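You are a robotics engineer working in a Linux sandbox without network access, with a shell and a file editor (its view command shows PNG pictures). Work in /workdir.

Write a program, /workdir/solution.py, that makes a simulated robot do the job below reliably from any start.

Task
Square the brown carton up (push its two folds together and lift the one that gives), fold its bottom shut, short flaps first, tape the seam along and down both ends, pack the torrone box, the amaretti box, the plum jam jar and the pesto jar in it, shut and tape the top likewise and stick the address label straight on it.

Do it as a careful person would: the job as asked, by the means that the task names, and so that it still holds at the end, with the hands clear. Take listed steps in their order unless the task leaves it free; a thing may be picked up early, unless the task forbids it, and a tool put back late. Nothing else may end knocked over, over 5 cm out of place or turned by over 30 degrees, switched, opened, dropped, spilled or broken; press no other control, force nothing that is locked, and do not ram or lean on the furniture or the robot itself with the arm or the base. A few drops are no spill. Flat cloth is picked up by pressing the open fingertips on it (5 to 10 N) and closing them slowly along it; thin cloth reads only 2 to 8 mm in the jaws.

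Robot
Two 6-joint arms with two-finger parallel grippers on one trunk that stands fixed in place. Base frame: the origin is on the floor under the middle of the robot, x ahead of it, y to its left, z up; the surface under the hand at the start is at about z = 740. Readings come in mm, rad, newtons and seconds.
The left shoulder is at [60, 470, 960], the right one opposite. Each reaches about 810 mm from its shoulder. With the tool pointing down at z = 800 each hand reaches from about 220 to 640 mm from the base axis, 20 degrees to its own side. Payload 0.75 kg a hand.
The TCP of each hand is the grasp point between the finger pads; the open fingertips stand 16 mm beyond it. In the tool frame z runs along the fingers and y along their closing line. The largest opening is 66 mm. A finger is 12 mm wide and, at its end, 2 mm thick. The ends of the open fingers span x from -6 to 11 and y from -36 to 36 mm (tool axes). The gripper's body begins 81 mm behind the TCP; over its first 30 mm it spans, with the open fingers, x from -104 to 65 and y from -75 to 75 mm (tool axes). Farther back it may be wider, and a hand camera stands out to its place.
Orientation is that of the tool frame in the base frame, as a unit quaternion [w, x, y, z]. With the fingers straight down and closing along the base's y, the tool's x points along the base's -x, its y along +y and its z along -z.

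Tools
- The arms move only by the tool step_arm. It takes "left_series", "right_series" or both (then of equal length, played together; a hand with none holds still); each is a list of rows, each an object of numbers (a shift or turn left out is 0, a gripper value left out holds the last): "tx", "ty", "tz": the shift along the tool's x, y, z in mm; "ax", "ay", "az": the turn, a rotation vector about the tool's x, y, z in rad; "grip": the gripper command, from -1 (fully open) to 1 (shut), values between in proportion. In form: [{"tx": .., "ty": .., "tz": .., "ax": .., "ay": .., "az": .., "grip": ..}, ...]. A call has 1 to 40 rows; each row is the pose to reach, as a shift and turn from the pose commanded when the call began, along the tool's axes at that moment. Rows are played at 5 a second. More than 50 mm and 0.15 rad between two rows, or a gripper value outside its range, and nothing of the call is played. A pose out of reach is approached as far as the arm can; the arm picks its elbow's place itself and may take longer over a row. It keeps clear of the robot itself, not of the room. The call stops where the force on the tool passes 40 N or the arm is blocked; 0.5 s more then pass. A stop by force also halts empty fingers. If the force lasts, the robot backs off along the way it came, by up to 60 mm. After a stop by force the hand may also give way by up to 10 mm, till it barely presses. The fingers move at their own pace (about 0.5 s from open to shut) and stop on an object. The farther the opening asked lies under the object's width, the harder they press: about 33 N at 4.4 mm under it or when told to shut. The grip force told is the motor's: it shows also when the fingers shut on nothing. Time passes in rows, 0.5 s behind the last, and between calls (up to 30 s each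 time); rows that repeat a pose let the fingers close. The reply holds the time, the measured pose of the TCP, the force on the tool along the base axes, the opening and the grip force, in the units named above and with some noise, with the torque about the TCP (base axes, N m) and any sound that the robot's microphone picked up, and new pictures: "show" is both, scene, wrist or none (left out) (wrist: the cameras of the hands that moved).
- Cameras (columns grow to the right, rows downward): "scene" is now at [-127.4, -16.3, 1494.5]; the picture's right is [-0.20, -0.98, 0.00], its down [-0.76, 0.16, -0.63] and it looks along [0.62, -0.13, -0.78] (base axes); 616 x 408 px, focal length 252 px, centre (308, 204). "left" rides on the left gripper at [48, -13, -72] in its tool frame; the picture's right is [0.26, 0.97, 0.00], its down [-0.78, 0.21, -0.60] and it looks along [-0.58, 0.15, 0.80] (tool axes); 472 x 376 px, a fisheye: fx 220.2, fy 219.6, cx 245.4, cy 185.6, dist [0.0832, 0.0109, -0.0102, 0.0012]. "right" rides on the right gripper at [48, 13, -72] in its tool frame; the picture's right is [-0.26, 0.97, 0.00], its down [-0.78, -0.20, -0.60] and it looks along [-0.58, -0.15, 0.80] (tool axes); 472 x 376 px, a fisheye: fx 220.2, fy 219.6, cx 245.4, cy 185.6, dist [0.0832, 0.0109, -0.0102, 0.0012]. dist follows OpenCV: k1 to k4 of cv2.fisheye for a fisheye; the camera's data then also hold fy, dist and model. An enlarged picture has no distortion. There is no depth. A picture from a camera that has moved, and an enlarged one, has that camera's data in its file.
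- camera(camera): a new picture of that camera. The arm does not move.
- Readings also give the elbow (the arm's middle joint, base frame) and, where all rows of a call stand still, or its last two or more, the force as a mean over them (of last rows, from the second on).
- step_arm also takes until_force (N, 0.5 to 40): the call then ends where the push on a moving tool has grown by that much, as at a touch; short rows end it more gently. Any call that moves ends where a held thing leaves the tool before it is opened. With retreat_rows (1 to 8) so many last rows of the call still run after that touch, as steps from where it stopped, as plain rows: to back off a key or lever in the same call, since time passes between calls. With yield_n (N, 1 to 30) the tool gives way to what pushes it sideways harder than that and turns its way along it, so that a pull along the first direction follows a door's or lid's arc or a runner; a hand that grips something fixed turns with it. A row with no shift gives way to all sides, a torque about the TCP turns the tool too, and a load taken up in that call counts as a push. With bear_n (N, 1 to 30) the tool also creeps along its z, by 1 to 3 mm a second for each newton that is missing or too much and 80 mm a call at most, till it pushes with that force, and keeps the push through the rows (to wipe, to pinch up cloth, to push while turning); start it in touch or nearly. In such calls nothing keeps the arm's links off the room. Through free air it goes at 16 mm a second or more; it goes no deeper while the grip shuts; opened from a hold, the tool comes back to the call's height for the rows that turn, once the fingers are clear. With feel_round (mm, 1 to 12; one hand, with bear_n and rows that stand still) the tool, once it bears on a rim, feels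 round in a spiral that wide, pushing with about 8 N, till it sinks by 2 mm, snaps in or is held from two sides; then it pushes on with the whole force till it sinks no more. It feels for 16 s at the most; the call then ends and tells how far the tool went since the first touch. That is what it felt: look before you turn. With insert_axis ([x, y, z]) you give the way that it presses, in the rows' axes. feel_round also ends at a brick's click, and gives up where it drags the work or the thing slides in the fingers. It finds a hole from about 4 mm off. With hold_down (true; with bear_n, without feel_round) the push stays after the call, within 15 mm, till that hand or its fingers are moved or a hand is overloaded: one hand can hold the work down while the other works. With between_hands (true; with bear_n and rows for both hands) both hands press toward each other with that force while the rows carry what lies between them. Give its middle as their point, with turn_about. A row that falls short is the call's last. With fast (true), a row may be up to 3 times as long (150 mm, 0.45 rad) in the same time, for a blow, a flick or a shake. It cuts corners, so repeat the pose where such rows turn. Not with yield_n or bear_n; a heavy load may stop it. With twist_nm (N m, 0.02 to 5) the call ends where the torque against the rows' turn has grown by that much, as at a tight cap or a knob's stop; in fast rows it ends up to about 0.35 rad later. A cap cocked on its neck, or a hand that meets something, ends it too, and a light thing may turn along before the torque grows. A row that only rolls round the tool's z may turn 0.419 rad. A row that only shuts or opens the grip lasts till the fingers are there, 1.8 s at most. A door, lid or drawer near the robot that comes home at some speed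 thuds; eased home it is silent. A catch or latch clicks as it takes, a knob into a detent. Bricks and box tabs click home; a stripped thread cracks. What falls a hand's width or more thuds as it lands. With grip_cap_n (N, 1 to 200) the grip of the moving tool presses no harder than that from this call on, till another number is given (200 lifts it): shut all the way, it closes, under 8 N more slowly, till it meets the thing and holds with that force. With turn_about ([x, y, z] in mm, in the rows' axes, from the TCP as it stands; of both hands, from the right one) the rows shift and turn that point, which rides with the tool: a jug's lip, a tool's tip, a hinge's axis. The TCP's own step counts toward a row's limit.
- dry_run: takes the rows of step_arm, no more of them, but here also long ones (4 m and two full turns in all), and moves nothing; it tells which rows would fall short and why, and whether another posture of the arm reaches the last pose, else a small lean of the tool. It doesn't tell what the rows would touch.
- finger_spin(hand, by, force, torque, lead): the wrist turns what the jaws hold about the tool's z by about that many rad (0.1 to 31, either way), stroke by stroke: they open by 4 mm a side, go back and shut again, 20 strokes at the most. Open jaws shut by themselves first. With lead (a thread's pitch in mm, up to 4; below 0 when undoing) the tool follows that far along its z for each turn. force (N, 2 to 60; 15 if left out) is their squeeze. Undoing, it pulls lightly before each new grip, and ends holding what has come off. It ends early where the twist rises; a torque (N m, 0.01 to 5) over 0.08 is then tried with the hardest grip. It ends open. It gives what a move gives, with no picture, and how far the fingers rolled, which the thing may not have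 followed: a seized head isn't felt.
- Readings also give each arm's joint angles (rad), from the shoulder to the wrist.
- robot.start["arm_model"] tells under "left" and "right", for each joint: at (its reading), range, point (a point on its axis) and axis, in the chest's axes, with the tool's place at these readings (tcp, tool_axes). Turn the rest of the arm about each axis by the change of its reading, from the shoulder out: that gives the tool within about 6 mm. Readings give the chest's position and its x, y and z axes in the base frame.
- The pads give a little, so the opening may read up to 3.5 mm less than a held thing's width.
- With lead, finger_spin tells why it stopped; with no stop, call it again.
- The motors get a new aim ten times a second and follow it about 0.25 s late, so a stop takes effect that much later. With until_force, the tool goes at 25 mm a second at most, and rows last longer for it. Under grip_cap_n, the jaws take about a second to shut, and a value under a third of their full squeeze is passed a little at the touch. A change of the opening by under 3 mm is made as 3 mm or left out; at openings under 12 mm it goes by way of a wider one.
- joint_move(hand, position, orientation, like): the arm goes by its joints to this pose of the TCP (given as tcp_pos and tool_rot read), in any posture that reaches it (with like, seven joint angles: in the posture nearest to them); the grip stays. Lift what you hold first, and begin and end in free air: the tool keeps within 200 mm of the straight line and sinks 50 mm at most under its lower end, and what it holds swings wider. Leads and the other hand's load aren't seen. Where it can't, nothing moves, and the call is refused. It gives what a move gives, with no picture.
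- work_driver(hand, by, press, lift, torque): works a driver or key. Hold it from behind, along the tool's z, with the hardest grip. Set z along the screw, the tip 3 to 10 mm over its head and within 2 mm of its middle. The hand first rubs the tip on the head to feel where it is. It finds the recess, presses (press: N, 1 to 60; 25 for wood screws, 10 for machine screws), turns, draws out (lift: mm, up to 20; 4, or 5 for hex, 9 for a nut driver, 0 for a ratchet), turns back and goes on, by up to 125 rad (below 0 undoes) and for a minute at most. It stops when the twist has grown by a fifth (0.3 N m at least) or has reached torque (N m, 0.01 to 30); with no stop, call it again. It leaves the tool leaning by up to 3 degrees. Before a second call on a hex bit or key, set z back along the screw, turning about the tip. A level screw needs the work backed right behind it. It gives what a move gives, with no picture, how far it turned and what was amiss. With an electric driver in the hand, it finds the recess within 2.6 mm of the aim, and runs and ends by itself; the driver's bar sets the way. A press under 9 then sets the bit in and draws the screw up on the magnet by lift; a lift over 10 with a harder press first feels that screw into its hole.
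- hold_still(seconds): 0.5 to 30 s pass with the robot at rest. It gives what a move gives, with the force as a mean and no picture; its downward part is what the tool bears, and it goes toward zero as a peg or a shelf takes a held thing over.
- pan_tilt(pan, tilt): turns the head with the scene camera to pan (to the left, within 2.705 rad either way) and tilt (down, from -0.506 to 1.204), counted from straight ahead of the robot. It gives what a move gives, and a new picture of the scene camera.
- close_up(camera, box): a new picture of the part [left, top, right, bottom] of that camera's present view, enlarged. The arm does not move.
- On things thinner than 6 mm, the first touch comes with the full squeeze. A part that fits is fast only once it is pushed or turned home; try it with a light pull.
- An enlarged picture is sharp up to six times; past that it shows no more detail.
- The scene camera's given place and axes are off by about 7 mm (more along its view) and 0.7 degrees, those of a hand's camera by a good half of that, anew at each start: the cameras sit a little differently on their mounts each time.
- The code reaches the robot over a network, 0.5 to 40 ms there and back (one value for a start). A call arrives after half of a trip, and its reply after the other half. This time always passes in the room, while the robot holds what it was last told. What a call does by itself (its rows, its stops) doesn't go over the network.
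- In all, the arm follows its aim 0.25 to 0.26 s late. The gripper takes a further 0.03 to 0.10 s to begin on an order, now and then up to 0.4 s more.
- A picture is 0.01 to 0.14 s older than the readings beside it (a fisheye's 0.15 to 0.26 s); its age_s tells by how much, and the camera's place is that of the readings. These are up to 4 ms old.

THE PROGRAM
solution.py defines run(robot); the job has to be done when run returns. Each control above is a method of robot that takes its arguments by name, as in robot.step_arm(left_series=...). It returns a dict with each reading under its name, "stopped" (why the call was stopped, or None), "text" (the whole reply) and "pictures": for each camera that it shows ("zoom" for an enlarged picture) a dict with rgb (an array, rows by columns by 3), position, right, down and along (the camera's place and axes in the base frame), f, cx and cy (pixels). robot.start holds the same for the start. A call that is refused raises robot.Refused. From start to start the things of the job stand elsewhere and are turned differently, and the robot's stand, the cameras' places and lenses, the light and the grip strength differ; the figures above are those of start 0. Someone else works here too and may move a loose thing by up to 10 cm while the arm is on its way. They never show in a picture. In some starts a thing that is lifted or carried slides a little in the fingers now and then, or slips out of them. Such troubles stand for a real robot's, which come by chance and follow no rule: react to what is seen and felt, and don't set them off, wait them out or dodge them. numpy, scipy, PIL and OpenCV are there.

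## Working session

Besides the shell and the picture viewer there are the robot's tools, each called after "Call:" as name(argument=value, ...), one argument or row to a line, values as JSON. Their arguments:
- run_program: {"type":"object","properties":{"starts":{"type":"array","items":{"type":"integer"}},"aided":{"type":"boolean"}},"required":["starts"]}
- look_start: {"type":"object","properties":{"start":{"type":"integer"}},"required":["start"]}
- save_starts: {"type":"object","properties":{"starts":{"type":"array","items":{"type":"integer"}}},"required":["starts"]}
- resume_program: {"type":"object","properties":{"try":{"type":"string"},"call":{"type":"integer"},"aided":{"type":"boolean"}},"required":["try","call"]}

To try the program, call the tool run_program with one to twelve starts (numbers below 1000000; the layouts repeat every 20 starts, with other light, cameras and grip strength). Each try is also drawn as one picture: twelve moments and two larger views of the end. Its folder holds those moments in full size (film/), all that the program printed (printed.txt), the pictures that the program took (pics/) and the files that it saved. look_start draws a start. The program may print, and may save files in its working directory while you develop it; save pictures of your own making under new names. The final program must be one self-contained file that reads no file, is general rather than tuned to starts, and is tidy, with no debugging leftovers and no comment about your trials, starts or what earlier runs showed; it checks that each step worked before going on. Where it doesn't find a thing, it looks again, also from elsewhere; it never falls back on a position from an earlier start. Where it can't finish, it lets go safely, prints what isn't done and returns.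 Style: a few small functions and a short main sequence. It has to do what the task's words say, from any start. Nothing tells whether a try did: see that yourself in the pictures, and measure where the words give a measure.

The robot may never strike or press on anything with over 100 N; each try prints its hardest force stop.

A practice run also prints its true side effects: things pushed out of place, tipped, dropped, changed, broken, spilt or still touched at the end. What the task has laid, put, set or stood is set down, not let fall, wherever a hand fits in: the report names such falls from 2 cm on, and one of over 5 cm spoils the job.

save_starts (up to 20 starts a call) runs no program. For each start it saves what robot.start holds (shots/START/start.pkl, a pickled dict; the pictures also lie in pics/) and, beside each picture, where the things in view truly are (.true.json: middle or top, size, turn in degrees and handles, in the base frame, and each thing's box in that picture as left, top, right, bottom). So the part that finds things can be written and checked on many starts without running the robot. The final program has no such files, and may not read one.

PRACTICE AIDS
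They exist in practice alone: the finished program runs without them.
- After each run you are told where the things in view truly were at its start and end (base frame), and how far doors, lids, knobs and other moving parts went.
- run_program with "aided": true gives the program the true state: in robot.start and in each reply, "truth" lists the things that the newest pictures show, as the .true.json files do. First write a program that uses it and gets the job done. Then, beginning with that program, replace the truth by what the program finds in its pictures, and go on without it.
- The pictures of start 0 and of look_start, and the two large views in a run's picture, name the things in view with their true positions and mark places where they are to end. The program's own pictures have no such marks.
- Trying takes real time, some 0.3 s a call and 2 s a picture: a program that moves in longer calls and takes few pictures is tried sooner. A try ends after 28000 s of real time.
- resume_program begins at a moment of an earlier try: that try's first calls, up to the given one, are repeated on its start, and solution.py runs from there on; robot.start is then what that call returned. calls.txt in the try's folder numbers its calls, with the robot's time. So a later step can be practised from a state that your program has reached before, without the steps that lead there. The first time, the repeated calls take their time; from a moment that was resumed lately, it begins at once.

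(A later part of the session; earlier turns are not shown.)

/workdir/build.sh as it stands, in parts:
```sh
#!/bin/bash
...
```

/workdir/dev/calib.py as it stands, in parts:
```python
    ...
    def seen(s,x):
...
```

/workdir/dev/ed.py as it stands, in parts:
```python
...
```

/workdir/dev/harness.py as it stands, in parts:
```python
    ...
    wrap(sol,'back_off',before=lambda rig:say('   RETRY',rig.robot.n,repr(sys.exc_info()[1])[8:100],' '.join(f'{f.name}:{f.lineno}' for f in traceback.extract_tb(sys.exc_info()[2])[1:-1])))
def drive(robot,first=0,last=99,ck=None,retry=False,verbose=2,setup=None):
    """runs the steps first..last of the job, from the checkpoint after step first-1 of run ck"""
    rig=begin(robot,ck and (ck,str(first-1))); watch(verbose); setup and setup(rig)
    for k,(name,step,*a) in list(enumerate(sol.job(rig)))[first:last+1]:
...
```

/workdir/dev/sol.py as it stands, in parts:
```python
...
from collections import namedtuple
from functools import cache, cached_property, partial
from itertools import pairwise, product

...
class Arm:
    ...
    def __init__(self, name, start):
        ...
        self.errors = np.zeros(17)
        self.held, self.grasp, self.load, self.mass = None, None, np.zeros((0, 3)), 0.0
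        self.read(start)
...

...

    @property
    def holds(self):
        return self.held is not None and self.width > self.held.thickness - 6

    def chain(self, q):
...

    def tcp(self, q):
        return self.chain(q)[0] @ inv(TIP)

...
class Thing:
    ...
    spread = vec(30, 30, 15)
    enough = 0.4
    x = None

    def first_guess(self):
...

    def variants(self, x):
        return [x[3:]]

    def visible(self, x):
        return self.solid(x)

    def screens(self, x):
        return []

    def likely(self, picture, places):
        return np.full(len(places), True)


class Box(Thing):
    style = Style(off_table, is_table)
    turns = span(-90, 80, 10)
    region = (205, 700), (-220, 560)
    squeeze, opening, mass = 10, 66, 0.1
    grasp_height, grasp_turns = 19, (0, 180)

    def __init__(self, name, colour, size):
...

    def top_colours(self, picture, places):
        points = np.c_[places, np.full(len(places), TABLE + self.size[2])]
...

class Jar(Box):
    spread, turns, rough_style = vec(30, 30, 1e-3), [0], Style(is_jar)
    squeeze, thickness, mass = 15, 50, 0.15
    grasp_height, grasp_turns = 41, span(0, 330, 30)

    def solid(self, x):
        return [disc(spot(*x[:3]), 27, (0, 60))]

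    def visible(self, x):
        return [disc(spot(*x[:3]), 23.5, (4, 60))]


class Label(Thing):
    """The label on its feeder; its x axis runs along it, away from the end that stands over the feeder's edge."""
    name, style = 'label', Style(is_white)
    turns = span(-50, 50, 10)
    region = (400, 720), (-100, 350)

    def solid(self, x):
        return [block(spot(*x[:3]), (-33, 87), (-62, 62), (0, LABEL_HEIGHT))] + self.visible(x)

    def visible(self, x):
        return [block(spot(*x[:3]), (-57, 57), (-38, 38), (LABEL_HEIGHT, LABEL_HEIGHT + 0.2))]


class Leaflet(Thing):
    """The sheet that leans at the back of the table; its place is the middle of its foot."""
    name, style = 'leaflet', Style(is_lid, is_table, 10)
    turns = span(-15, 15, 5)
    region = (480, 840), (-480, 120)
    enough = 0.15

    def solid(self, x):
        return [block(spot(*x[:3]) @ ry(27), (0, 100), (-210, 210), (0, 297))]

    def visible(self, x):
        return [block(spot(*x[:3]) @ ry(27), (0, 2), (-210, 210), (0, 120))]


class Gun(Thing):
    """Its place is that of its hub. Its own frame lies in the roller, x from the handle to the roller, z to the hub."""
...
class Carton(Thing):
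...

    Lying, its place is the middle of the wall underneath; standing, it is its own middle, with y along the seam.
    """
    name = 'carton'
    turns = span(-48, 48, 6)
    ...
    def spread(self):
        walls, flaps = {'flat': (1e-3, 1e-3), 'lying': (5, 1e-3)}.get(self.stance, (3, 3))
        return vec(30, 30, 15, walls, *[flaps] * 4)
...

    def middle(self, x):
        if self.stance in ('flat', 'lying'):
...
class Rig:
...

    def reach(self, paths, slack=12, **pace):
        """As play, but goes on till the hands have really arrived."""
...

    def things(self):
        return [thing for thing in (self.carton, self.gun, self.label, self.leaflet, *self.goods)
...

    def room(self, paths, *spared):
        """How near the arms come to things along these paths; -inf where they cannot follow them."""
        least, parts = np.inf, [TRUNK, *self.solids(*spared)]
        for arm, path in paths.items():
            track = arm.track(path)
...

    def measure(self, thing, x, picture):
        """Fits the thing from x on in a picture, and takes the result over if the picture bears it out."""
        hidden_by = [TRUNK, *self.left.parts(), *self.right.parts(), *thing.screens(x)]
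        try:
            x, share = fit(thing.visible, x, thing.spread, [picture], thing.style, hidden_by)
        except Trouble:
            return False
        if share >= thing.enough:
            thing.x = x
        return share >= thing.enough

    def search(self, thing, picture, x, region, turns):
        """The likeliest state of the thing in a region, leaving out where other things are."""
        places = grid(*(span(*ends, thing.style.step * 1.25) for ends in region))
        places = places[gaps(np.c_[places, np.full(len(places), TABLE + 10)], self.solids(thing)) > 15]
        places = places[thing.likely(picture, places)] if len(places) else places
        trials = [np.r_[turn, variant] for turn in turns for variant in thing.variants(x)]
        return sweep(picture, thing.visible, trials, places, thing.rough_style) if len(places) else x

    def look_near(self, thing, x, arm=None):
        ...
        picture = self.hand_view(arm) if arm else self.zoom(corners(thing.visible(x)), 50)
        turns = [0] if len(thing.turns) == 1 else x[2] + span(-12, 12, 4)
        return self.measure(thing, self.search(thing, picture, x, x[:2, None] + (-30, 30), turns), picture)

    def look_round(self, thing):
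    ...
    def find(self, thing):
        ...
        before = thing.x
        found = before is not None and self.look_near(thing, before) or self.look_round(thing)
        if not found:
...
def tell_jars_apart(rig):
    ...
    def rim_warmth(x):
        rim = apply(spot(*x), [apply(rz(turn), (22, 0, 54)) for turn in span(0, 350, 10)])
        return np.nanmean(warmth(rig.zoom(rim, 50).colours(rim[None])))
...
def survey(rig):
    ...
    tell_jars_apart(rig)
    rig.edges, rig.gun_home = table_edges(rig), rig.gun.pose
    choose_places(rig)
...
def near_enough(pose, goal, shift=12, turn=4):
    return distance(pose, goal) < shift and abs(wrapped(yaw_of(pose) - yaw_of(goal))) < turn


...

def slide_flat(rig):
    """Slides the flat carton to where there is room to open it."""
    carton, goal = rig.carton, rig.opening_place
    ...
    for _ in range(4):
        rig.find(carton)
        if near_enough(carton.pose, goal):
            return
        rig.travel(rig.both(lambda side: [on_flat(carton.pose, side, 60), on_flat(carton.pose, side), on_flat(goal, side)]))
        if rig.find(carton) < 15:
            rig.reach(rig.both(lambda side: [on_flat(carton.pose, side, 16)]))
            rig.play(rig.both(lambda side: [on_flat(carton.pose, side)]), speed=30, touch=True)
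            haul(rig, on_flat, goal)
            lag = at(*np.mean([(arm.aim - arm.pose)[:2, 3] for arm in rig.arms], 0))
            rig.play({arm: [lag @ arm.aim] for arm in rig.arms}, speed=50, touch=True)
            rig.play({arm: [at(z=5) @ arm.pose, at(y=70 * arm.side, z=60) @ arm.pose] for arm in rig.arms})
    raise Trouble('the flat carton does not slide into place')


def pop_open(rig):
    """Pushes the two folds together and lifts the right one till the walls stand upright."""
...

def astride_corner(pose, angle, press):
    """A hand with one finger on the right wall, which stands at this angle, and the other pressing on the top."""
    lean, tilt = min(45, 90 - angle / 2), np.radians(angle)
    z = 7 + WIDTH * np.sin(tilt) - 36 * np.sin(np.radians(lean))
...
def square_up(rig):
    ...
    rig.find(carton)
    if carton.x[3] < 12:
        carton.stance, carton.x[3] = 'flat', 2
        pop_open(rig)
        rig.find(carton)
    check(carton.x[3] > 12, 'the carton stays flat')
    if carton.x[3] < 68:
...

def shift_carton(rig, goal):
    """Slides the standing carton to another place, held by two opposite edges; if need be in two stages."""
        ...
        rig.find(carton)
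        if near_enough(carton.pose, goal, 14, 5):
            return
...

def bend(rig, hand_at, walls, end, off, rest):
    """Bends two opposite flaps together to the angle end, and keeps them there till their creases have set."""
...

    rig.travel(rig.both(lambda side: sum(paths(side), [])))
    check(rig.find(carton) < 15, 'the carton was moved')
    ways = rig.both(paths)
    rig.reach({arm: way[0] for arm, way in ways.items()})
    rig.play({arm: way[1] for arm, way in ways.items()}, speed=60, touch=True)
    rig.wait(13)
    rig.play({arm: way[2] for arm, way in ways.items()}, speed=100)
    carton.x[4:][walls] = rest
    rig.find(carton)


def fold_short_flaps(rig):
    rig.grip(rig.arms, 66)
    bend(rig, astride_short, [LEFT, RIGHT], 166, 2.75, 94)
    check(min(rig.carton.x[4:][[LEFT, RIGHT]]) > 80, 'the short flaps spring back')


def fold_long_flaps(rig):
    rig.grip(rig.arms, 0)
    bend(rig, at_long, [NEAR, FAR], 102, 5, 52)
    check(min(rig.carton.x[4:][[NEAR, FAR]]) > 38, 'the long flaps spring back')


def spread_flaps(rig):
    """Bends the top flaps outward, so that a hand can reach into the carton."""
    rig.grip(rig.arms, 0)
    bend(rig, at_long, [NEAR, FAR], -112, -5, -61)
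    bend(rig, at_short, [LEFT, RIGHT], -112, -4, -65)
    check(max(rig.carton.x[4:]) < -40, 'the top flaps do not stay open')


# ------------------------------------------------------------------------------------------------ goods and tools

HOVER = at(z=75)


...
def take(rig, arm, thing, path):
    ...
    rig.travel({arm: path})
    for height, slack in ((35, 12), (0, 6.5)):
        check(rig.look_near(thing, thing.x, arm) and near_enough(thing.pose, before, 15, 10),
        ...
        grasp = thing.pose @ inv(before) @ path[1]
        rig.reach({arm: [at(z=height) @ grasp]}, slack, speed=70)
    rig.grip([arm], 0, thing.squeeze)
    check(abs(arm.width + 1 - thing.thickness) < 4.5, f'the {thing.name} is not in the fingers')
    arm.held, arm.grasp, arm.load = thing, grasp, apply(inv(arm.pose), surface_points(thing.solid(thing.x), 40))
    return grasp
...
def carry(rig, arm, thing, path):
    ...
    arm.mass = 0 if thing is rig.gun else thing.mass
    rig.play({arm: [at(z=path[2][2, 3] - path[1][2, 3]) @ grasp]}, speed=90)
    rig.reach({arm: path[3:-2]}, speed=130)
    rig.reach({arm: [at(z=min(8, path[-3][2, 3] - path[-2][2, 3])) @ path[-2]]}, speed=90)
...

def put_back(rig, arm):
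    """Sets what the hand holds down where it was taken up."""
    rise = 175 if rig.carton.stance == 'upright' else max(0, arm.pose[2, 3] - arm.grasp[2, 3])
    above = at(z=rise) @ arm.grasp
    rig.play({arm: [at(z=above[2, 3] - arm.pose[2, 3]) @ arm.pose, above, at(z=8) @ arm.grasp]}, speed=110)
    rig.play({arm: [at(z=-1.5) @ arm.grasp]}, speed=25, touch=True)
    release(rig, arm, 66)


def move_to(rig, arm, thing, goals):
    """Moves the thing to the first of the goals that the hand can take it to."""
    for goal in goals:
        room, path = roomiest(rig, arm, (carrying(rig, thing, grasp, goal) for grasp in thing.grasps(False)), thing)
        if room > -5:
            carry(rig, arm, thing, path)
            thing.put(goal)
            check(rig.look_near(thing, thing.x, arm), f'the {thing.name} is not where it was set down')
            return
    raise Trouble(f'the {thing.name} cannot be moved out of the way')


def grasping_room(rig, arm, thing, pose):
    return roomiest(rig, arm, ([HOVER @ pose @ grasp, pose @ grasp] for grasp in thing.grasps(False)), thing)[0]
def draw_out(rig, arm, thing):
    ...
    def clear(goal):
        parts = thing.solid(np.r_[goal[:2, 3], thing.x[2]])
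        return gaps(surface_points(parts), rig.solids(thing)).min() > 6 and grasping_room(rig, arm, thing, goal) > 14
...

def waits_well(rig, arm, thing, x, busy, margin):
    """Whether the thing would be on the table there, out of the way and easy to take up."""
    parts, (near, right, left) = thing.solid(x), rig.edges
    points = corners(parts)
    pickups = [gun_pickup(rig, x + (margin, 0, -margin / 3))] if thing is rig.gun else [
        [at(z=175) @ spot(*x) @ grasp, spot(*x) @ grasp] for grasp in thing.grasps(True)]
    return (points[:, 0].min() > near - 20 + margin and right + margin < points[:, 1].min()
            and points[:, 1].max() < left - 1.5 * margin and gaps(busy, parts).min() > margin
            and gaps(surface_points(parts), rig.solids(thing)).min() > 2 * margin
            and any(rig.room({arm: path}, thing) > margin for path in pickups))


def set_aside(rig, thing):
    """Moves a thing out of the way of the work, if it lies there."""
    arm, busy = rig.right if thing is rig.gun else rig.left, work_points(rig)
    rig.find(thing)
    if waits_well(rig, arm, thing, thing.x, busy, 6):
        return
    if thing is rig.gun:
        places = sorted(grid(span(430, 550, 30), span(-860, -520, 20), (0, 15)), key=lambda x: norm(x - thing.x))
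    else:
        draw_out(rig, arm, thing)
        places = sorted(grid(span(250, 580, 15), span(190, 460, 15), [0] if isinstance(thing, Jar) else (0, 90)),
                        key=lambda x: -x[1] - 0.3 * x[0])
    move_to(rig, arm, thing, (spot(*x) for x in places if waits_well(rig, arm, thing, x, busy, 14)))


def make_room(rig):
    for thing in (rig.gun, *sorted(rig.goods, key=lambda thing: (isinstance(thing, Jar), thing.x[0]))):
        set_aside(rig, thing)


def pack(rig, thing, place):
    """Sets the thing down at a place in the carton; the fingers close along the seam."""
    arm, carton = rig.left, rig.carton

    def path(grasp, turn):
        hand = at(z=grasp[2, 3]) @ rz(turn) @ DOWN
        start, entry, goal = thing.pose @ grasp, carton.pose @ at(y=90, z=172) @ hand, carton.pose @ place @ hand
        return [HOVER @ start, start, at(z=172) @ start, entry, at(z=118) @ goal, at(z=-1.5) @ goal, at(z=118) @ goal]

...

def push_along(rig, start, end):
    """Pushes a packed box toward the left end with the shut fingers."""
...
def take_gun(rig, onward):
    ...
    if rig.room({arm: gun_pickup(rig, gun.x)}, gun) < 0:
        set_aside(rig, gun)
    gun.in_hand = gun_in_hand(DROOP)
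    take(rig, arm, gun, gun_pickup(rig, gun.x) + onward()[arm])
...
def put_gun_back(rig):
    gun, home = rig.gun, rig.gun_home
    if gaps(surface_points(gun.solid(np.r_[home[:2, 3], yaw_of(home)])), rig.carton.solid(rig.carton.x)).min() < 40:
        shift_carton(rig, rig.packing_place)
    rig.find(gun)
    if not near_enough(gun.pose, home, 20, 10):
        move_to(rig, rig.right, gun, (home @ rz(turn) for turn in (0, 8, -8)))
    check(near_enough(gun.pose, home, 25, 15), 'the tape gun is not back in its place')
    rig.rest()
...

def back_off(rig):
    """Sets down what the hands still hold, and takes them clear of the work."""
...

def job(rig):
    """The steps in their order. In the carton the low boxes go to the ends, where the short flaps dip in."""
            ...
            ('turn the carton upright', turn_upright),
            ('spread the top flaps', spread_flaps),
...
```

View /workdir/v/a.png

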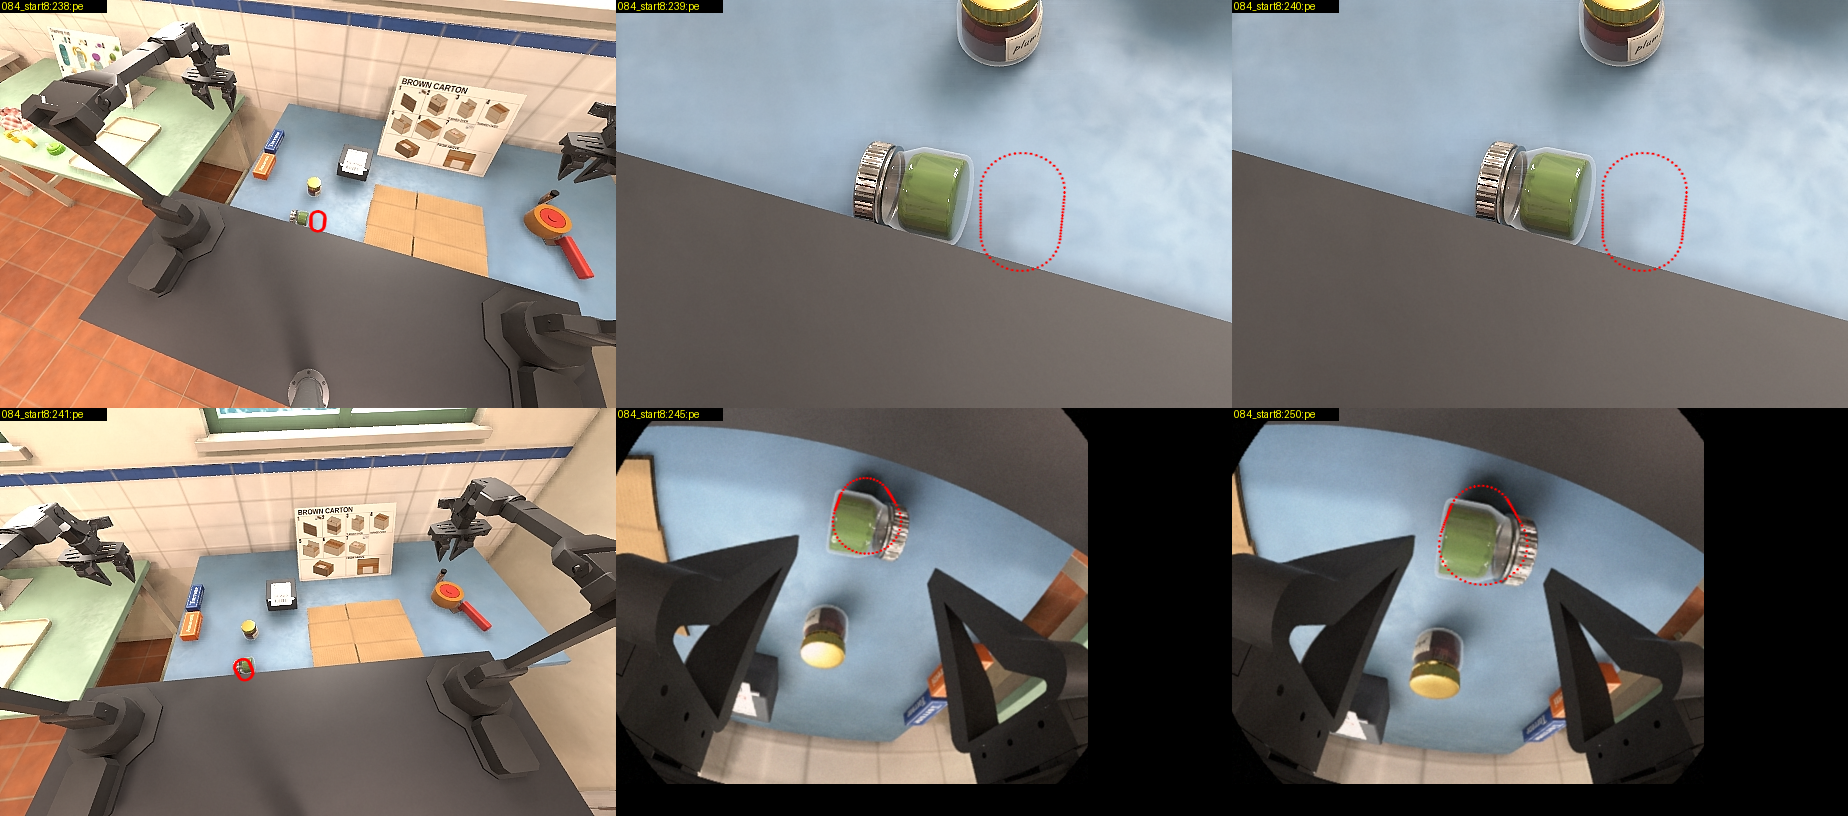

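```bash
cd /workdir && python3 - <<'E'
import sys; sys.path.insert(0,'dev')
from ed import *
sub('p1',"from functools import","from contextlib import suppress\nfrom functools import")
# rig
cut('p5',"    def reach(","    def things(",'''    def reach(self, paths, **pace):
        """As play, but goes on till the hands have really arrived."""
        for limit in (13, 9, 8):
            self.play(paths, **pace)
            misses = {arm: distance(arm.pose, path[-1]) for arm, path in paths.items()}
            check(max(misses.values()) < limit, 'a hand is held up')
            paths = {arm: path[-1:] for arm, path in paths.items() if misses[arm] > 1.2}
            if not paths:
                return

    def push(self, paths, **pace):
        """Follows the poses against a load, aiming beyond each by as much as the soft arms have given way."""
        for poses in zip(*paths.values()):
            self.play({arm: [arm.beyond(pose)] for arm, pose in zip(paths, poses)}, touch=True, **pace)

''')
sub('p2',"    def tcp(self, q):",'''    def beyond(self, pose):
        """The pose, shifted by as much as the hand lags sideways behind its aim, as far as the arm reaches."""
        lag = np.zeros(2) if self.aim is None else np.clip((self.aim - self.pose)[:2, 3], -30, 30)
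        aims = (at(*share * lag) @ pose for share in (1, 0.5))
        return next((aim for aim in aims if self.follow([aim], self.q) is not None), pose)

    def tcp(self, q):''')
sub('p2',"self.held, self.grasp, self.load, self.mass = None, None,","self.held, self.way, self.load, self.mass = None, [],")
cut('p5',"    def measure(","    def search(",'''    def measure(self, thing, x, picture):
        """Fits the thing from x on in a picture, and takes the result over if the picture bears it out."""
        hidden_by = [TRUNK, *self.left.parts(), *self.right.parts(), *thing.screens(x)]
        try:
            x, share = fit(thing.visible, x, thing.spread, [picture], thing.style, hidden_by)
            for _ in thing.loose:
                x = thing.with_flaps_read(x, picture, hidden_by)
                x, share = fit(thing.visible, x, thing.spread, [picture], thing.style, hidden_by)
        except Trouble:
            return False
        if share >= thing.enough:
            thing.x, thing.loose = x, ()
        return share >= thing.enough

''')
# things
sub('p4',"    enough = 0.4\n    x = None\n","    enough = 0.4\n    x, loose = None, ()\n")
sub('p4',"""    style = Style(off_table, is_table)
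    turns = span(-90""","""    style, spread = Style(off_table, is_table), vec(1, 1, 2)
    turns = span(-90""")
sub('p4',"""    Lying, its place is the middle of the wall underneath; standing, it is its own middle, with y along the seam.
""","""    Lying, its place is the middle of the wall underneath; standing, it is its own middle, with y along the seam.
    loose names the flaps that have been bent since they were last seen.
""")
sub('p4',".get(self.stance, (3, 3))",".get(self.stance, (0.7, 3))")
cut('p4',"    def variants(self, x):\n        return [np.r_[angle","    def middle(",'''    def variants(self, x):
        if self.stance == 'lying':
            return [np.r_[angle, x[4:]] for angle in span(6, 86, 10)]
        return grid([x[3]], *([x[4 + wall], *[-60, 0, 50] * (wall in self.loose)] for wall in range(4)))

    def with_flaps_read(self, x, picture, hidden_by):
        """x with each loose flap at the angle at which its free edges show best."""
        def score(wall, angle):
            others = self.solid(np.r_[x[:4 + wall], angle, x[5 + wall:]])
            edges = outline([others.pop(3 * wall + 1)], picture.eye, 6, hidden_by + others)
            edges = Edges(*(values[edges.local[:, 2] > 8 - FLAP / 2] for values in edges))
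            strengths = colour_steps(picture, edges, 3, Style(is_lit_card, anything))[1] if len(edges.points) else []
            return np.minimum(strengths, 20).sum() / (len(strengths) + 10) + 2 * (abs(angle - x[4 + wall]) < 6)

        x = x.copy()
        for wall in self.loose:
            x[4 + wall] = max(span(-80, 92 if wall in (NEAR, FAR) else 120, 4), key=partial(score, wall))
        return x

''')
# carton work
cut('p7',"    slide_flat(rig)\n    pose = carton.pose","def astride_corner",'''    flat = carton.x[3] < 12
    if flat:
        carton.stance, carton.x[3] = 'flat', 2
        slide_flat(rig)
    pose = carton.pose
    rig.grip(rig.arms, 56)
    rig.travel({left: beside(70)[left] + beside(5)[left], right: beside(70)[right] + [arc(0), arc(90)]})
    check(rig.find(carton) < 15, 'the carton was moved')
    pose = carton.pose
    rig.reach(beside(25))
    rig.play(beside(1), speed=30, touch=True)
    pose = at(z=right.pose[2, 3] - beside(5.5)[right][0][2, 3]) @ pose
    carton.stance = 'lying'
    if flat:
        check(any(map(gives, (7, 9, 5.5, 11))), 'the right fold does not give')
    else:
        rig.play({left: [at_fold(carton.pose, 1, 120, 5)], right: [arc(4)]}, speed=50, touch=True)
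    rig.play({left: [at_fold(carton.pose, 1, 117, 5)], right: [arc(35)]}, speed=50, touch=True)
    rig.play({right: [arc(angle) for angle in span(45, 90, 9)]}, speed=50, touch=True)
    rig.wait(14)
    rig.play({right: [arc(angle) for angle in (78, 68, 58)] + [arc(45, 165), arc(30, 200)]}, speed=80)
    rig.play({left: [at_fold(pose, 1, 130, 15), at_fold(pose, 1, 190, 90)], right: [arc(28, 215), arc(35, 260)]})


''')
sub('p7',"lean, tilt = min(45, 90 - angle / 2), np.radians(angle)","lean, tilt = np.interp(angle, (30, 55, 90, 140), (66, 45, 45, 20)), np.radians(angle)")
sub('p7',"""    if carton.x[3] < 12:
        carton.stance, carton.x[3] = 'flat', 2
        pop_open(rig)
        rig.find(carton)
    check(carton.x[3] > 12, 'the carton stays flat')""","""    if carton.x[3] < 32:
        pop_open(rig)
        rig.find(carton)
    check(carton.x[3] >= 32, 'the carton stays flat')""")
sub('p7',"def shift_carton(rig, goal):","def shift_carton(rig, goal, slack=14):")
sub('p7',"if near_enough(carton.pose, goal, 14, 5):","if near_enough(carton.pose, goal, slack, slack / 2.8):")
sub('p7',"""    rig.travel(rig.both(lambda side: sum(paths(side), [])))
    check(rig.find(carton) < 15, 'the carton was moved')
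    ways = rig.both(paths)
    rig.reach({arm: way[0] for arm, way in ways.items()})
    rig.play({arm: way[1] for arm, way in ways.items()}, speed=60, touch=True)
    rig.wait(13)
    rig.play({arm: way[2] for arm, way in ways.items()}, speed=100)
    carton.x[4:][walls] = rest
    rig.find(carton)
""","""    rig.find(carton)
    if min(carton.x[4:]) > -25:
        shift_carton(rig, rig.packing_place, 25)
    rig.grip(rig.arms, width)
    rig.travel(rig.both(lambda side: sum(paths(side), [])))
    check(rig.find(carton) < 15, 'the carton was moved')
    ways = rig.both(paths)
    rig.reach({arm: way[0] for arm, way in ways.items()})
    carton.x[4:][walls], carton.loose = rest, walls
    rig.push({arm: way[1] for arm, way in ways.items()}, speed=60)
    rig.wait(13)
    rig.play({arm: way[2] for arm, way in ways.items()}, speed=100)
    rig.find(carton)
    check(min(way * carton.x[4:][walls]) > way * rest - 14, 'the flaps spring back')
""")
sub('p7',"def bend(rig, hand_at, walls, end, off, rest):","def bend(rig, walls, hand_at, width, off, end, rest):")
cut('p7',"def fold_short_flaps",None,'''def fold_short_flaps(rig):
    bend(rig, [LEFT, RIGHT], astride_short, width=66, off=2.75, end=166, rest=96)


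def fold_long_flaps(rig):
    bend(rig, [NEAR, FAR], at_long, width=0, off=5, end=102, rest=49)


def spread_long_flaps(rig):
    bend(rig, [NEAR, FAR], at_long, width=0, off=-5, end=-112, rest=-61)


def spread_short_flaps(rig):
    bend(rig, [LEFT, RIGHT], at_short, width=0, off=-4, end=-112, rest=-63)


def spread_flaps(rig):
    """Bends the top flaps outward, so that a hand can reach into the carton."""
    if max(rig.carton.x[4:][[NEAR, FAR]]) > -47 or rig.carton.loose == [NEAR, FAR]:
        spread_long_flaps(rig)
    spread_short_flaps(rig)


''')
E
cat kin.sh; sed -n 1,80p dev/fake.py | cut -c1-220; cat dev/goodstest.py
```

```text
#!/bin/bash
cd /workdir; ./build.sh; cd dev; (python3 kin.py 1 2 3 6 9 > /tmp/s1 2>&1 & python3 kin.py 11 12 16 18 19 > /tmp/s2 2>&1; wait); cat /tmp/s1 /tmp/s2 | cut -c1-400
"""python3 dev/fake.py RUN CALL | START : plays solution.py on a purely kinematic robot"""
import sys,os,runpy; sys.path.insert(0,'/workdir/dev')
from motion import *
class Fake:
    class Refused(Exception): pass
    def __init__(s,start,n,T):
        s.start=start; m=start.get('arm_model') or pickle.load(open(f'/workdir/state/m{n}.pkl','rb')); s.T=T; s.t=0
        s.arm={h:Arm(h,start,m,np.zeros(17)) for h in m if h in('left','right')}; s.n=0; s.pics=pickle.load(open(f'/workdir/shots/{int(n)%20}/start.pkl','rb'))['pictures']
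    def reply(s,pics=()):
        r={'time':s.t,'stopped':None,'text':'','truth':s.T,'pictures':{k:dict(s.pics[v]) for k,v in pics}}; s.n+=1
        for h,a in s.arm.items():
            p,R=a.kin.fk(a.q); r.update({h+'_joint angles':list(np.insert(a.q,2,0)),h+'_tcp_pos':list(p),h+'_wrist_force':[0,0,0],h+'_wrist_torque':[0,0,0],h+'_gripper_width':a.width,h+'_finger_force':0})
        return r
    def to(s,h,p,R,q):
        a=s.arm[h]; a.qc,e=a.kin.ik(p,R,q); d=np.clip((a.qc-q)/.004,-1,1); a.q=a.qc-a.bias(a.qc,d*.5)
    def step_arm(s,**k):
        for h,a in s.arm.items():
            rows=k.get(h+'_series')
            if not rows: continue
            assert len(rows)<=40; p0,R0=a.kin.fk(a.qc); last=np.zeros(6); f=3 if k.get('fast') else 1
            for r in rows:
                v=A([r.get(x,0) for x in KEYS]); assert np.linalg.norm((v-last)[:3])<=50*f and np.linalg.norm(lg(rv(v[3:])@rv(last[3:]).T))<=.15*f,('row too long',v-last); last=v
                s.to(h,p0+R0@v[:3],R0@rv(v[3:]),a.qc)
                if 'grip' in r: a.width=33*(1-r['grip'])
            n=len(rows)
        s.t+=n/5+.5; return s.reply()
    def joint_move(s,hand,position,orientation,like): s.to(hand,A(position),q2R(orientation),A(like)[SIX]); s.t+=2.5; return s.reply()
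    def hold_still(s,seconds): s.t+=seconds; return s.reply()
    def pan_tilt(s,**k): return s.reply([('scene','scene')])
    def camera(s,camera): return s.reply([(camera,camera)])
    def close_up(s,camera,box): return s.reply([('zoom','scene')])
if len(sys.argv)>2:
    run='/workdir/runs/'+sys.argv[1]; n=run.split('start')[-1].split('_')[0]; L=[l for l in readlog(run) if l[2]]; tot=len(open(run+'/calls.txt').read().strip().split('\n')); k=int(sys.argv[2])-tot+len(L)-1; start=L[k][2
    T={t['name']:t for l in L[:k+3] for t in l[2].get('truth',[])}
else: n=sys.argv[1]; start=pickle.load(open(f'/workdir/shots/{int(n)%20}/start.pkl','rb')); T={}
for f in glob.glob(f'/workdir/shots/{int(n)%20}/pics/*.true.json'):
    j=json.load(open(f))
    for t in (j if isinstance(j,list) else j.get('things',[])): T.setdefault(t['name'],t)
d=f'/tmp/fake_start{n}'; os.system(f'rm -rf {d}; mkdir -p {d}'); os.chdir(d); os.environ['FAKE']='1'
F=Fake(start,n,list(T.values())); runpy.run_path('/workdir/solution.py')['run'](F); print('fake ok',F.n,'calls %.0f s'%F.t)
from goodsdata import *
R={}; rng=np.random.default_rng(0); bad=[]; seen=set()
for d in data():
    rig=d['rig']; pic=d['pic']; run=d['f'].split('/')[3]; new=Rig(type('R',(),{'start':pickle.load(open('/workdir/shots/0/start.pkl','rb'))}))
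    for g,n in zip(rig.goods,new.goods): g.colour=n.colour
    if d['kind']=='over' and rig.label.x is not None and run not in seen and rig.carton.stance=='flat' and all(g.name in d['T'] for g in rig.goods):
        seen.add(run); keep=[g.x for g in rig.goods]
        for g in rig.goods: g.x=None
        for g in rig.goods:
            g.x=rig.search(g,pic,np.zeros(3),g.region,g.turns)
            e=min(norm(g.x[:2]-d['T'][h.name]['centre'][:2]) for h in rig.goods if h is g or isinstance(g,Jar) and isinstance(h,Jar))
            if e>20: print('SEARCH',run,g.name,I(g.x),I(d['T'][g.name]['centre']))
        for g,x in zip(rig.goods,keep): g.x=x
    if d['kind']=='over': continue
    for g in rig.goods:
        t=d['T'].get(g.name)
        if not t or g.x is None or abs(t['centre'][2]-740-g.size[2]/2)>2: continue
        tx=true_of(g,d['T']); p=np.r_[tx[:2],770]
        if norm(tx[:2]-g.x[:2])>20: continue
        if d['kind']=='zoom' and norm(pic.pixels(p)-(308,204))>40: continue
        if d['kind']=='hand' and norm(rig.left.pose[:2,3]-tx[:2])>25: continue
        x0=g.x.copy(); x=x0+rng.uniform(-1,1,3)*(20,20,0 if isinstance(g,Jar) else 8); turns=[0] if len(g.turns)==1 else x[2]+span(-12,12,4)
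        s=rig.search(g,pic,x,x[:2,None]+(-30,30),turns); ok=rig.measure(g,s,pic); e=g.x-tx if ok else None; g.x=x0
        R.setdefault(run,[]).append((g.name[:4],d['kind'],d['f'][-8:-4],e,s-tx))
A={}
for run,v in R.items():
    m=np.median([e for *_,e,_ in v if e is not None],0)*(1,1,0)
    for name,kind,n,e,s in v:
        A.setdefault((name,kind),[]).append(99*np.ones(3) if e is None else np.abs(e-m))
        if e is None or np.abs(e-m).max()>7.5: print(run[:3]+run[9:],n,name,kind,'MISS' if e is None else I(e-m),I(s-m),end='; ')
print()
for k,v in sorted(A.items()): print(k,len(v),np.median(v,0),np.percentile(v,90,0))
```

```bash
cd /workdir && python3 - <<'E'
import sys; sys.path.insert(0,'dev')
from ed import *
cut('p7',"def spread_flaps(rig):",None,'')
sub('p7',"def spread_long_flaps(rig):\n",'def spread_long_flaps(rig):\n    """The top flaps are bent outward, so that a hand can reach into the carton."""\n')
sub('p9',"            ('spread the top flaps', spread_flaps),\n","            ('spread the long top flaps', spread_long_flaps),\n            ('spread the short top flaps', spread_short_flaps),\n")
sub('p7',"""    return distance(pose, goal) < shift and abs(wrapped(yaw_of(pose) - yaw_of(goal))) < turn
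""","""    return np.all(norm(difference(pose, goal), axis=1) < (shift, turn))
""")
# things
sub('p4',"    x, loose = None, ()\n","    x, loose, dropped = None, (), False\n")
sub('p4',"""    @property
    def pose(self):
        return spot(*self.x[:3])
""","""    def pose_of(self, x):
        return spot(*x[:3])

    @property
    def pose(self):
        return self.pose_of(self.x)
""")
sub('p4',"""    def variants(self, x):
        return [x[3:]]
""","""    def trials(self, x, turns):
        return [[turn] for turn in turns]
""")
cut('p4',"    def variants(self, x):\n        if self.stance == 'lying'","    def with_flaps_read",'''    def trials(self, x, turns):
        return grid(turns, span(6, 86, 10) if self.stance == 'lying' else [x[3]],
                    *([x[4 + wall], *[-60, 0, 50] * (wall in self.loose)] for wall in range(4)))

''')
cut('p4',"class Jar(Box):","class Label",'''class Jar(Box):
    """x goes on with its tilt: 0 standing, 90 fallen over with its lid toward its yaw."""
    rough_style = Style(is_jar)
    squeeze, mass = 15, 0.15
    grasp_height, grasp_turns = 29, span(0, 330, 30)

    def first_guess(self):
        return np.zeros(4)

    @property
    def spread(self):
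        return vec(2, 2, 4 if self.fallen else 1e-3, 1e-3)

    @property
    def fallen(self):
        return self.x is not None and self.x[3] > 45

    def pose_of(self, x):
        return spot(*x[:3]) @ (at(z=26) @ ry(90) @ at(z=-30) if x[3] > 45 else at())

    def trials(self, x, turns):
        if self.dropped:
            return [(0, 0), *grid(span(0, 345, 15), [90])]
        return grid(turns, [90]) if self.fallen else [(0, 0)]

    def solid(self, x):
        return [disc(self.pose_of(x), 27, (0, 60))]

    def visible(self, x):
        return [disc(self.pose_of(x), 23.5, (4, 60))]

    def grasps(self, for_work):
        if self.fallen and not for_work:
            return [at(z=22) @ ry(-lean) @ rz(turn) @ DOWN @ at(z=3) for lean in (45, 55, 35, 90) for turn in (0, 180)]
        return super().grasps(for_work)

    def likely(self, picture, places):
        if self.dropped or self.fallen:
            return is_jar(self.top_colours(picture, places, 30)).mean(1) > 0.3
        return super().likely(picture, places)


''')
cut('p4',"    def top_colours(","class Jar",'''    def top_colours(self, picture, places, height):
        points = np.c_[places, np.full(len(places), TABLE + height)]
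        return picture.colours(points[:, None] + grid((-12, 0, 12), (-12, 0, 12), [0]))

    def likely(self, picture, places):
        return self.colour(self.top_colours(picture, places, self.size[2])).mean(1) > 0.3


''')
sub('p4',"    grasp_height, grasp_turns = 19, (0, 180)\n","    grasp_height, grasp_turns = 17, (0, 180)\n    fallen = False\n")
sub('p5',"""        trials = [np.r_[turn, variant] for turn in turns for variant in thing.variants(x)]
        return sweep(picture, thing.visible, trials, places, thing.rough_style) if len(places) else x
""","""        return sweep(picture, thing.visible, thing.trials(x, turns), places, thing.rough_style) if len(places) else x
""")
sub('p5',"""        turns = [0] if len(thing.turns) == 1 else x[2] + span(-12, 12, 4)
        return self.measure(thing, self.search(thing, picture, x, x[:2, None] + (-30, 30), turns), picture)
""","""        x = self.search(thing, picture, x, x[:2, None] + (-30, 30), x[2] + span(-12, 12, 4))
        return self.measure(thing, x, picture)
""")
sub('p5',"thing.x, thing.loose = x, ()","thing.x, thing.loose, thing.dropped = x, (), False")
sub('p5',"found = before is not None and self.look_near(thing, before) or self.look_round(thing)","found = before is not None and not thing.dropped and self.look_near(thing, before) or self.look_round(thing)")
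sub('p5',"    def room(self, paths, *spared):","    def room(self, paths, *spared, also=()):")
sub('p5',"[TRUNK, *self.solids(*spared)]\n        for arm","[TRUNK, *self.solids(*spared), *also]\n        for arm")
sub('p6',"rim = apply(spot(*x), [","rim = apply(spot(*x[:3]), [")
# goods
sub('p8',"""    for height, slack in ((35, 12), (0, 6.5)):""","""    for height in (35, 0):""")
sub('p8',"rig.reach({arm: [at(z=height) @ grasp]}, slack, speed=70)","rig.reach({arm: [at(z=height) @ grasp]}, speed=70)")
sub('p8',"arm.held, arm.grasp, arm.load = thing, grasp, apply","arm.held, arm.way, arm.load = thing, [grasp], apply")
sub('p8',"""    rig.play({arm: [at(z=path[2][2, 3] - path[1][2, 3]) @ grasp]}, speed=90)
""","""    arm.way += [at(z=path[2][2, 3] - path[1][2, 3]) @ grasp, *path[3:-2]]
    rig.play({arm: arm.way[1:2]}, speed=90)
""")
cut('p8',"def put_back(","def grasping_room",'''def put_back(rig, arm):
    """Takes what the hand holds back along its way, and sets it down where it was taken up."""
    nearest = np.argmin([distance(arm.pose, pose) for pose in arm.way])
    rig.play({arm: [*arm.way[nearest:0:-1], at(z=8) @ arm.way[0]]}, speed=110)
    rig.play({arm: [at(z=-1.5) @ arm.way[0]]}, speed=25, touch=True)
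    release(rig, arm, 66)


def move_to(rig, arm, thing, goals):
    """Moves the thing into the first of these states that the hand can take it to."""
    for x in goals:
        paths = (carrying(rig, thing, grasp, thing.pose_of(x)) for grasp in thing.grasps(False))
        room, path = roomiest(rig, arm, paths, thing)
        if room > -5:
            carry(rig, arm, thing, path)
            thing.x = x
            check(rig.look_near(thing, x, arm), f'the {thing.name} is not where it was set down')
            return
    raise Trouble(f'the {thing.name} cannot be moved out of the way')


''')
sub('p8',"parts = thing.solid(np.r_[goal[:2, 3], thing.x[2]])","parts = thing.solid(np.r_[goal[:2, 3], thing.x[2:]])")
cut('p8',"def waits_well(","def push_along",'''def waits_well(rig, arm, thing, x, busy, margin):
    """Whether the thing would be on the table there, clear of the busy points and easy to take up."""
    def easy():
        if thing is rig.gun:
            return rig.room({arm: gun_pickup(rig, x + (margin, 0, -margin / 3))}, thing) > margin
        flaps = [block(rig.packing_place, (-158, 158), (-120, 120), (105, 150)),
                 block(rig.packing_place, (-82, 82), (-193, 193), (105, 145))]
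        hands = (thing.pose_of(x) @ grasp for grasp in thing.grasps(True))
        return any(rig.room({arm: [at(z=172) @ hand, hand]}, thing, also=flaps) > margin for hand in hands)

    parts, (near, right, left) = thing.solid(x), rig.edges
    points = corners(parts)
    return (points[:, 0].min() > near - 20 + margin and right + margin < points[:, 1].min()
            and points[:, 1].max() < left - 1.5 * margin and gaps(busy, parts).min() > margin
            and gaps(surface_points(parts), rig.solids(thing)).min() > 2 * margin and easy())


def stand_up(rig, jar, busy):
    """Stands a fallen jar up again; where the hand has no room for that, lays it down another way first."""
    places = sorted(grid(span(280, 560, 20), span(200, 440, 20)), key=lambda place: norm(place - jar.x[:2]))
    places = list(islice((place for place in places if waits_well(rig, rig.left, jar, np.r_[place, 0, 0], busy, 14)), 4))
    goals = [np.r_[place, yaw, tilt] for tilt in (0, 90) for place in places for yaw in (90, 0, -90, 180)]
    for _ in range(2):
        if jar.fallen:
            move_to(rig, rig.left, jar, goals)
    check(not jar.fallen, f'the {jar.name} lies on its side')


def set_aside(rig, thing, busy):
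    """Moves a thing to where it waits well, unless it does so already."""
    arm = rig.right if thing is rig.gun else rig.left
    rig.find(thing)
    if thing is not rig.gun and thing.fallen:
        stand_up(rig, thing, busy)
    if waits_well(rig, arm, thing, thing.x, busy, 6):
        return
    if thing is rig.gun:
        places = sorted(grid(span(430, 550, 30), span(-860, -520, 20), (0, 15)), key=lambda x: norm(x - thing.x))
    else:
        draw_out(rig, arm, thing)
        stances = ([0], [0]) if isinstance(thing, Jar) else ([0, 90],)
        places = sorted(grid(span(250, 580, 15), span(190, 460, 15), *stances), key=lambda x: -x[1] - 0.3 * x[0])
    move_to(rig, arm, thing, (x for x in places if waits_well(rig, arm, thing, x, busy, 14)))


def make_room(rig):
    for thing in (rig.gun, *sorted(rig.goods, key=lambda thing: (isinstance(thing, Jar), thing.x[0]))):
        insist(rig, set_aside, thing, work_points(rig))


def pack(rig, thing, place):
    """Sets the thing down at a place in the carton; the fingers close along the seam."""
    arm, carton = rig.left, rig.carton

    def path(grasp, turn):
        hand = at(z=grasp[2, 3]) @ rz(turn) @ DOWN
        start, entry, goal = thing.pose @ grasp, carton.pose @ at(y=90, z=172) @ hand, carton.pose @ place @ hand
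        return [HOVER @ start, start, at(z=172) @ start, entry, at(z=118) @ goal, at(z=-1.5) @ goal, at(z=118) @ goal]

    def best_way():
        paths = (path(*choice) for choice in product(thing.grasps(True), (0, 180)))
        return roomiest(rig, arm, (way for way in paths if rig.room({arm: way[1:3]}, thing) > -8), thing, carton)

    rig.find(carton)
    rig.find(thing)
    if thing.fallen or best_way()[0] < -8:
        set_aside(rig, thing, corners(carton.solid(carton.x)))
    room, way = best_way()
    check(room > -8, f'the hand cannot take the {thing.name} into the carton')
    carry(rig, arm, thing, way)
    thing.x = None
    rig.play({arm: [way[3], at(y=140) @ way[3]]})


''')
sub('p1',"from itertools import pairwise","from itertools import islice, pairwise")
sub('p9',"        set_aside(rig, gun)\n","        set_aside(rig, gun, corners(rig.carton.solid(rig.carton.x)))\n")
sub('p9',"""gun.solid(np.r_[home[:2, 3], yaw_of(home)])),""","""gun.solid(home)),""")
sub('p9',"""    if not near_enough(gun.pose, home, 20, 10):
        move_to(rig, rig.right, gun, (home @ rz(turn) for turn in (0, 8, -8)))
    check(near_enough(gun.pose, home, 25, 15), 'the tape gun is not back in its place')""","""    if not near_enough(gun.pose, spot(*home), 20, 10):
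        move_to(rig, rig.right, gun, (home + (0, 0, turn) for turn in (0, 8, -8)))
    check(near_enough(gun.pose, spot(*home), 25, 15), 'the tape gun is not back in its place')""")
sub('p6',"table_edges(rig), rig.gun.pose","table_edges(rig), rig.gun.x")
cut('p9',"def back_off(rig):","def job(rig):",'''def empty_hand(rig, arm):
    if arm.holds and arm.held is rig.gun and arm.mass:
        clear_gun(rig)
        lay_gun_down(rig)
    elif arm.holds:
        put_back(rig, arm)
    else:
        if arm.held:
            arm.held.dropped = True
        release(rig, arm, min(66, arm.width + 8))


def back_off(rig):
    """Sets down what the hands still hold, and takes them clear of the work."""
    for arm in rig.arms:
        with suppress(Trouble):
            empty_hand(rig, arm)
            ways = ([at(z=up) @ arm.pose @ at(z=-back)] for up, back in ((90, 40), (40, 40), (0, 30), (30, 0)))
            rig.play({arm: next((way for way in ways if arm.follow(way, arm.q) is not None), [arm.pose])}, speed=90)
    for arm in rig.arms:
        with suppress(Trouble):
            if not arm.held:
                rig.rest(arm)


def insist(rig, step, *arguments, tries=4):
    """Does the step; after a trouble backs off and tries again."""
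    for left in reversed(range(tries)):
        try:
            check(not any(arm.held for arm in rig.arms), 'a hand cannot set down what it holds')
            return step(rig, *arguments)
        except Trouble:
            back_off(rig)
            if not left:
                raise


''')
sub('dev/harness.py',"def drive(robot,first=0,last=99,ck=None,retry=False,verbose=2,setup=None):","def drive(robot,first=0,last=99,ck=None,retry=False,verbose=2,setup=None,tag=None):")
sub('dev/harness.py',"ck and (ck,str(first-1))","ck and (ck,str(first-1 if tag is None else tag))")
sub('dev/harness.py',"    return d\ndef dump","""    for g in rig.goods:
        g.colour=[n for n in new.goods if n.name==g.name][0].colour
        if isinstance(g,sol.Jar) and g.x is not None and len(g.x)==3: g.x=np.r_[g.x,0]
    if np.shape(getattr(rig,'gun_home',0))==(4,4): rig.gun_home=np.r_[rig.gun_home[:2,3],sol.yaw_of(rig.gun_home)]
    return d
def dump""")
E
./build.sh; cat dev/kin.py | cut -c1-250; cat dev/goodsdata.py | cut -c1-250
```

```text
"""python3 dev/kin.py LAYOUT.. : plays the job on a purely kinematic robot, and tells clearances and failures"""
from world import *
LINE=open('/workdir/dev/sol.py').read().split('def viewpoints')[0].count('\n')
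class Fake:
    class Refused(Exception): pass
    joint=0
    def __init__(s,n):
        s.start=pickle.load(open(f'/workdir/shots/{n}/start.pkl','rb')); s.arm={h:Arm(h,s.start) for h in('left','right')}; s.t=0; s.n=0; s.near={}
    def reply(s):
        r={'stopped':None,'time':s.t}; s.n+=1
        for h,a in s.arm.items(): r.update({h+'_joint angles':np.insert(a.q,2,0),h+'_gripper_width':a.width})
        return r
    def watch(s,h):
        rig=s.rig; a=getattr(rig,h); a.q=s.arm[h].q; a.width=s.arm[h].width; P,t=a.body(a.q); o=rig.other(a); o.q=s.arm[o.name].q
        if not s.joint: s.near[h[0]+':bend']=min(s.near.get(h[0]+':bend',(1e9,0)),(abs(a.q[4])*50,next((f.lineno for f in traceback.extract_stack()[::-1] if f.filename.endswith('sol.py') and f.lineno>LINE),0)))
        for name,parts in [('trunk',[TRUNK]),('table',[TABLE_TOP]),('arm',o.parts())]+[(th.name[:6],th.solid(th.x)) for th in rig.things() if th is not rig.carton]:
            k=h[0]+':'+name; s.near[k]=min(s.near.get(k,(1e9,0)),((gaps(P,parts)-t).min(),next((f.lineno for f in traceback.extract_stack()[::-1] if f.filename.endswith('sol.py') and f.lineno>LINE),0)))
    def step_arm(s,**k):
        R={h:k[h+'_series'] for h in s.arm if h+'_series' in k}; n=len(next(iter(R.values()))); assert n<=40 and all(len(r)==n for r in R.values())
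        base={h:s.arm[h].tcp(s.arm[h].command) for h in R}; last={h:np.zeros(6) for h in R}
        for i in range(n):
            for h in R:
                a=s.arm[h]; r=R[h][i]; a.mass,a.load=getattr(s.rig,h).mass,getattr(s.rig,h).load; l=last[h]
                v=last[h]=vec(*[r.get(x,0) for x in('tx','ty','tz','ax','ay','az')]); assert norm((v-l)[:3])<=50 and norm(difference(turned(*np.degrees(v[3:])),turned(*np.degrees(l[3:])))[1])<=8.59,('row too long',v-l)
                if 'grip' in r: a.width=33*(1-r['grip']); a.width=s.grab(h) if a.width<1 else a.width; continue
                q=a.joints_for(base[h]@at(*v[:3])@turned(*np.degrees(v[3:]))@TIP,a.command); assert q is not None,'out of reach'
                a.command=q; a.q=np.clip(a.q,q-a.lead(q,1),q-a.lead(q,-1))
            if i%3==0 or i==n-1: [s.watch(h) for h in R]
        s.t+=n/5+.7; return s.reply()
    def grab(s,h):
        p=s.arm[h].pose[:3,3]
        for th in (s.rig.gun,*s.rig.goods):
            if th.x is not None and gaps(p[None],th.solid(th.x))[0]<0: return th.thickness-1
        return 0
    def joint_move(s,hand,position,orientation,like):
        a=s.arm[hand]; a.command=vec(*like)[JOINTS]; a.q=a.command-a.lead(a.command,0); s.t+=2.5; s.joint=1; s.watch(hand); s.joint=0; return s.reply()
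    def hold_still(s,seconds): s.t+=seconds; return s.reply()
def fake_find(s,t):
    if t is s.carton and t.stance=='lying': t.x[3]=38 if t.x[3]<12 else 38.5 if t.x[3]==38 else 88
    return 0
Rig.find=fake_find; Rig.look_near=lambda *a:True; sol.measure_gun=lambda rig:0
Rig.find=fake_find
for name in ('check_tape','check_label','check_packed'): setattr(sol,name,lambda *a:0)
def lenient(ok,what):
    if not any(w in what for w in('give','do not hold')): check(ok,what)
sol.check=lenient
for n in map(int,sys.argv[1:]):
    F=Fake(n); rig=F.rig=world(n,F); rig.gun_home=rig.gun.pose; choose_places(rig); rig.rest(); t0=time.time(); out=[]
    for k,(name,step,*a) in enumerate(job(rig)[1:],1):
        F.near={}; t=F.t
        try: step(rig,*a)
        except (Trouble,AssertionError) as e: out.append(f'FAIL {k} {name}: {e} @'+' '.join(f'{f.name}:{f.lineno}' for f in traceback.extract_tb(e.__traceback__)[1:-1])); break
        own=a[0].name[:6] if a and isinstance(a[0],Thing) else 'tape g' if 'tape' in name else 'label' if 'label' in name else ''
        low=' '.join(f'{c}={v:.0f}@{l}' for c,(v,l) in F.near.items() if (v<-10 and 'tape' not in name if 'table' in c else v<8) and c[2:]!=own)
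        if low and k>1: out.append(f'[{k} {low}]')
        if k==5 and 'V' in os.environ: out.append(str([th.x[:3].round().astype(int).tolist() for th in (rig.gun,*rig.goods)]).replace(' ',''))
    print(n,f'sim {F.t:.0f}s {F.n} calls cpu {time.time()-t0:.0f}s',' '.join(out),flush=True)
"""collects pictures with the true places of the goods (in the program's frame, roughly)"""
import sys; sys.path.insert(0,'/workdir/dev')
from harness import *
from sol import *
def data(pat=('056*','084*','082*','080*')):
    for p in pat:
      for run in sorted(glob.glob('/workdir/runs/'+p)):
        for f in sorted(glob.glob(run+'/shots/*.pkl')):
            d=load(f); rig=d['rig']
            if not rig.head_errors.any() or not any(g.name in d['T'] for g in rig.goods): continue
            d=shot(f); d['f']=f; d['kind']='hand' if d['data'].get('model')=='fisheye' else 'over' if d['data']['f']<300 else 'zoom'; yield d
if __name__=='__main__':
    S={}
    for d in data():
        for g in d['rig'].goods:
            t=d['T'].get(g.name)
            if not t or t['centre'][2]>775 or d['rig'].carton.stance!='flat': continue
            P=at(*t['centre'][:2],TABLE+g.size[2])@rz(t['yaw']); pts=apply(P,grid(span(-.3,.3,.1)*g.size[0],span(-.25,.25,.1)*g.size[1],[0]))
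            if (first_hit(d['pic'].eye,pts,[TRUNK,*d['rig'].left.parts(),*d['rig'].right.parts()])<1).any() or (d['kind']=='hand' and norm(pts[0]-d['pic'].eye)>260): continue
            c=d['pic'].colours(pts[None])[0]
            if not np.isfinite(c).all(): continue
            w=warmth(c); k=np.argsort(w)[{'t':len(w)//5,'a':-len(w)//5}.get(g.name[0],len(w)//2)]
            S.setdefault((g.name[:4],d['kind']=='hand'),[]).append([w[k],greenness(c[k]),*c[k]])
    np.set_printoptions(precision=2)
    for k,v in sorted(S.items()): print(k,len(v),*[np.percentile(v,p,0) for p in(1,10,50,90,99)],sep=' ')
```

```bash
cd /workdir && sed -i 's/rig.gun_home=rig.gun.pose/rig.gun_home=rig.gun.x/; s/t.x\[3\]=38 if t.x\[3\]<12 else 38.5 if t.x\[3\]==38 else 88/t.x[3]=33 if t.x[3]<12 else 33.5 if t.x[3]==33 else 88/' dev/kin.py && grep -n "\.x *=" dev/world.py | cut -c1-260
```

```text
8:    for th,x in zip((rig.carton,rig.leaflet,rig.gun,rig.label,*rig.goods),W['x']): th.x=x.copy()
```

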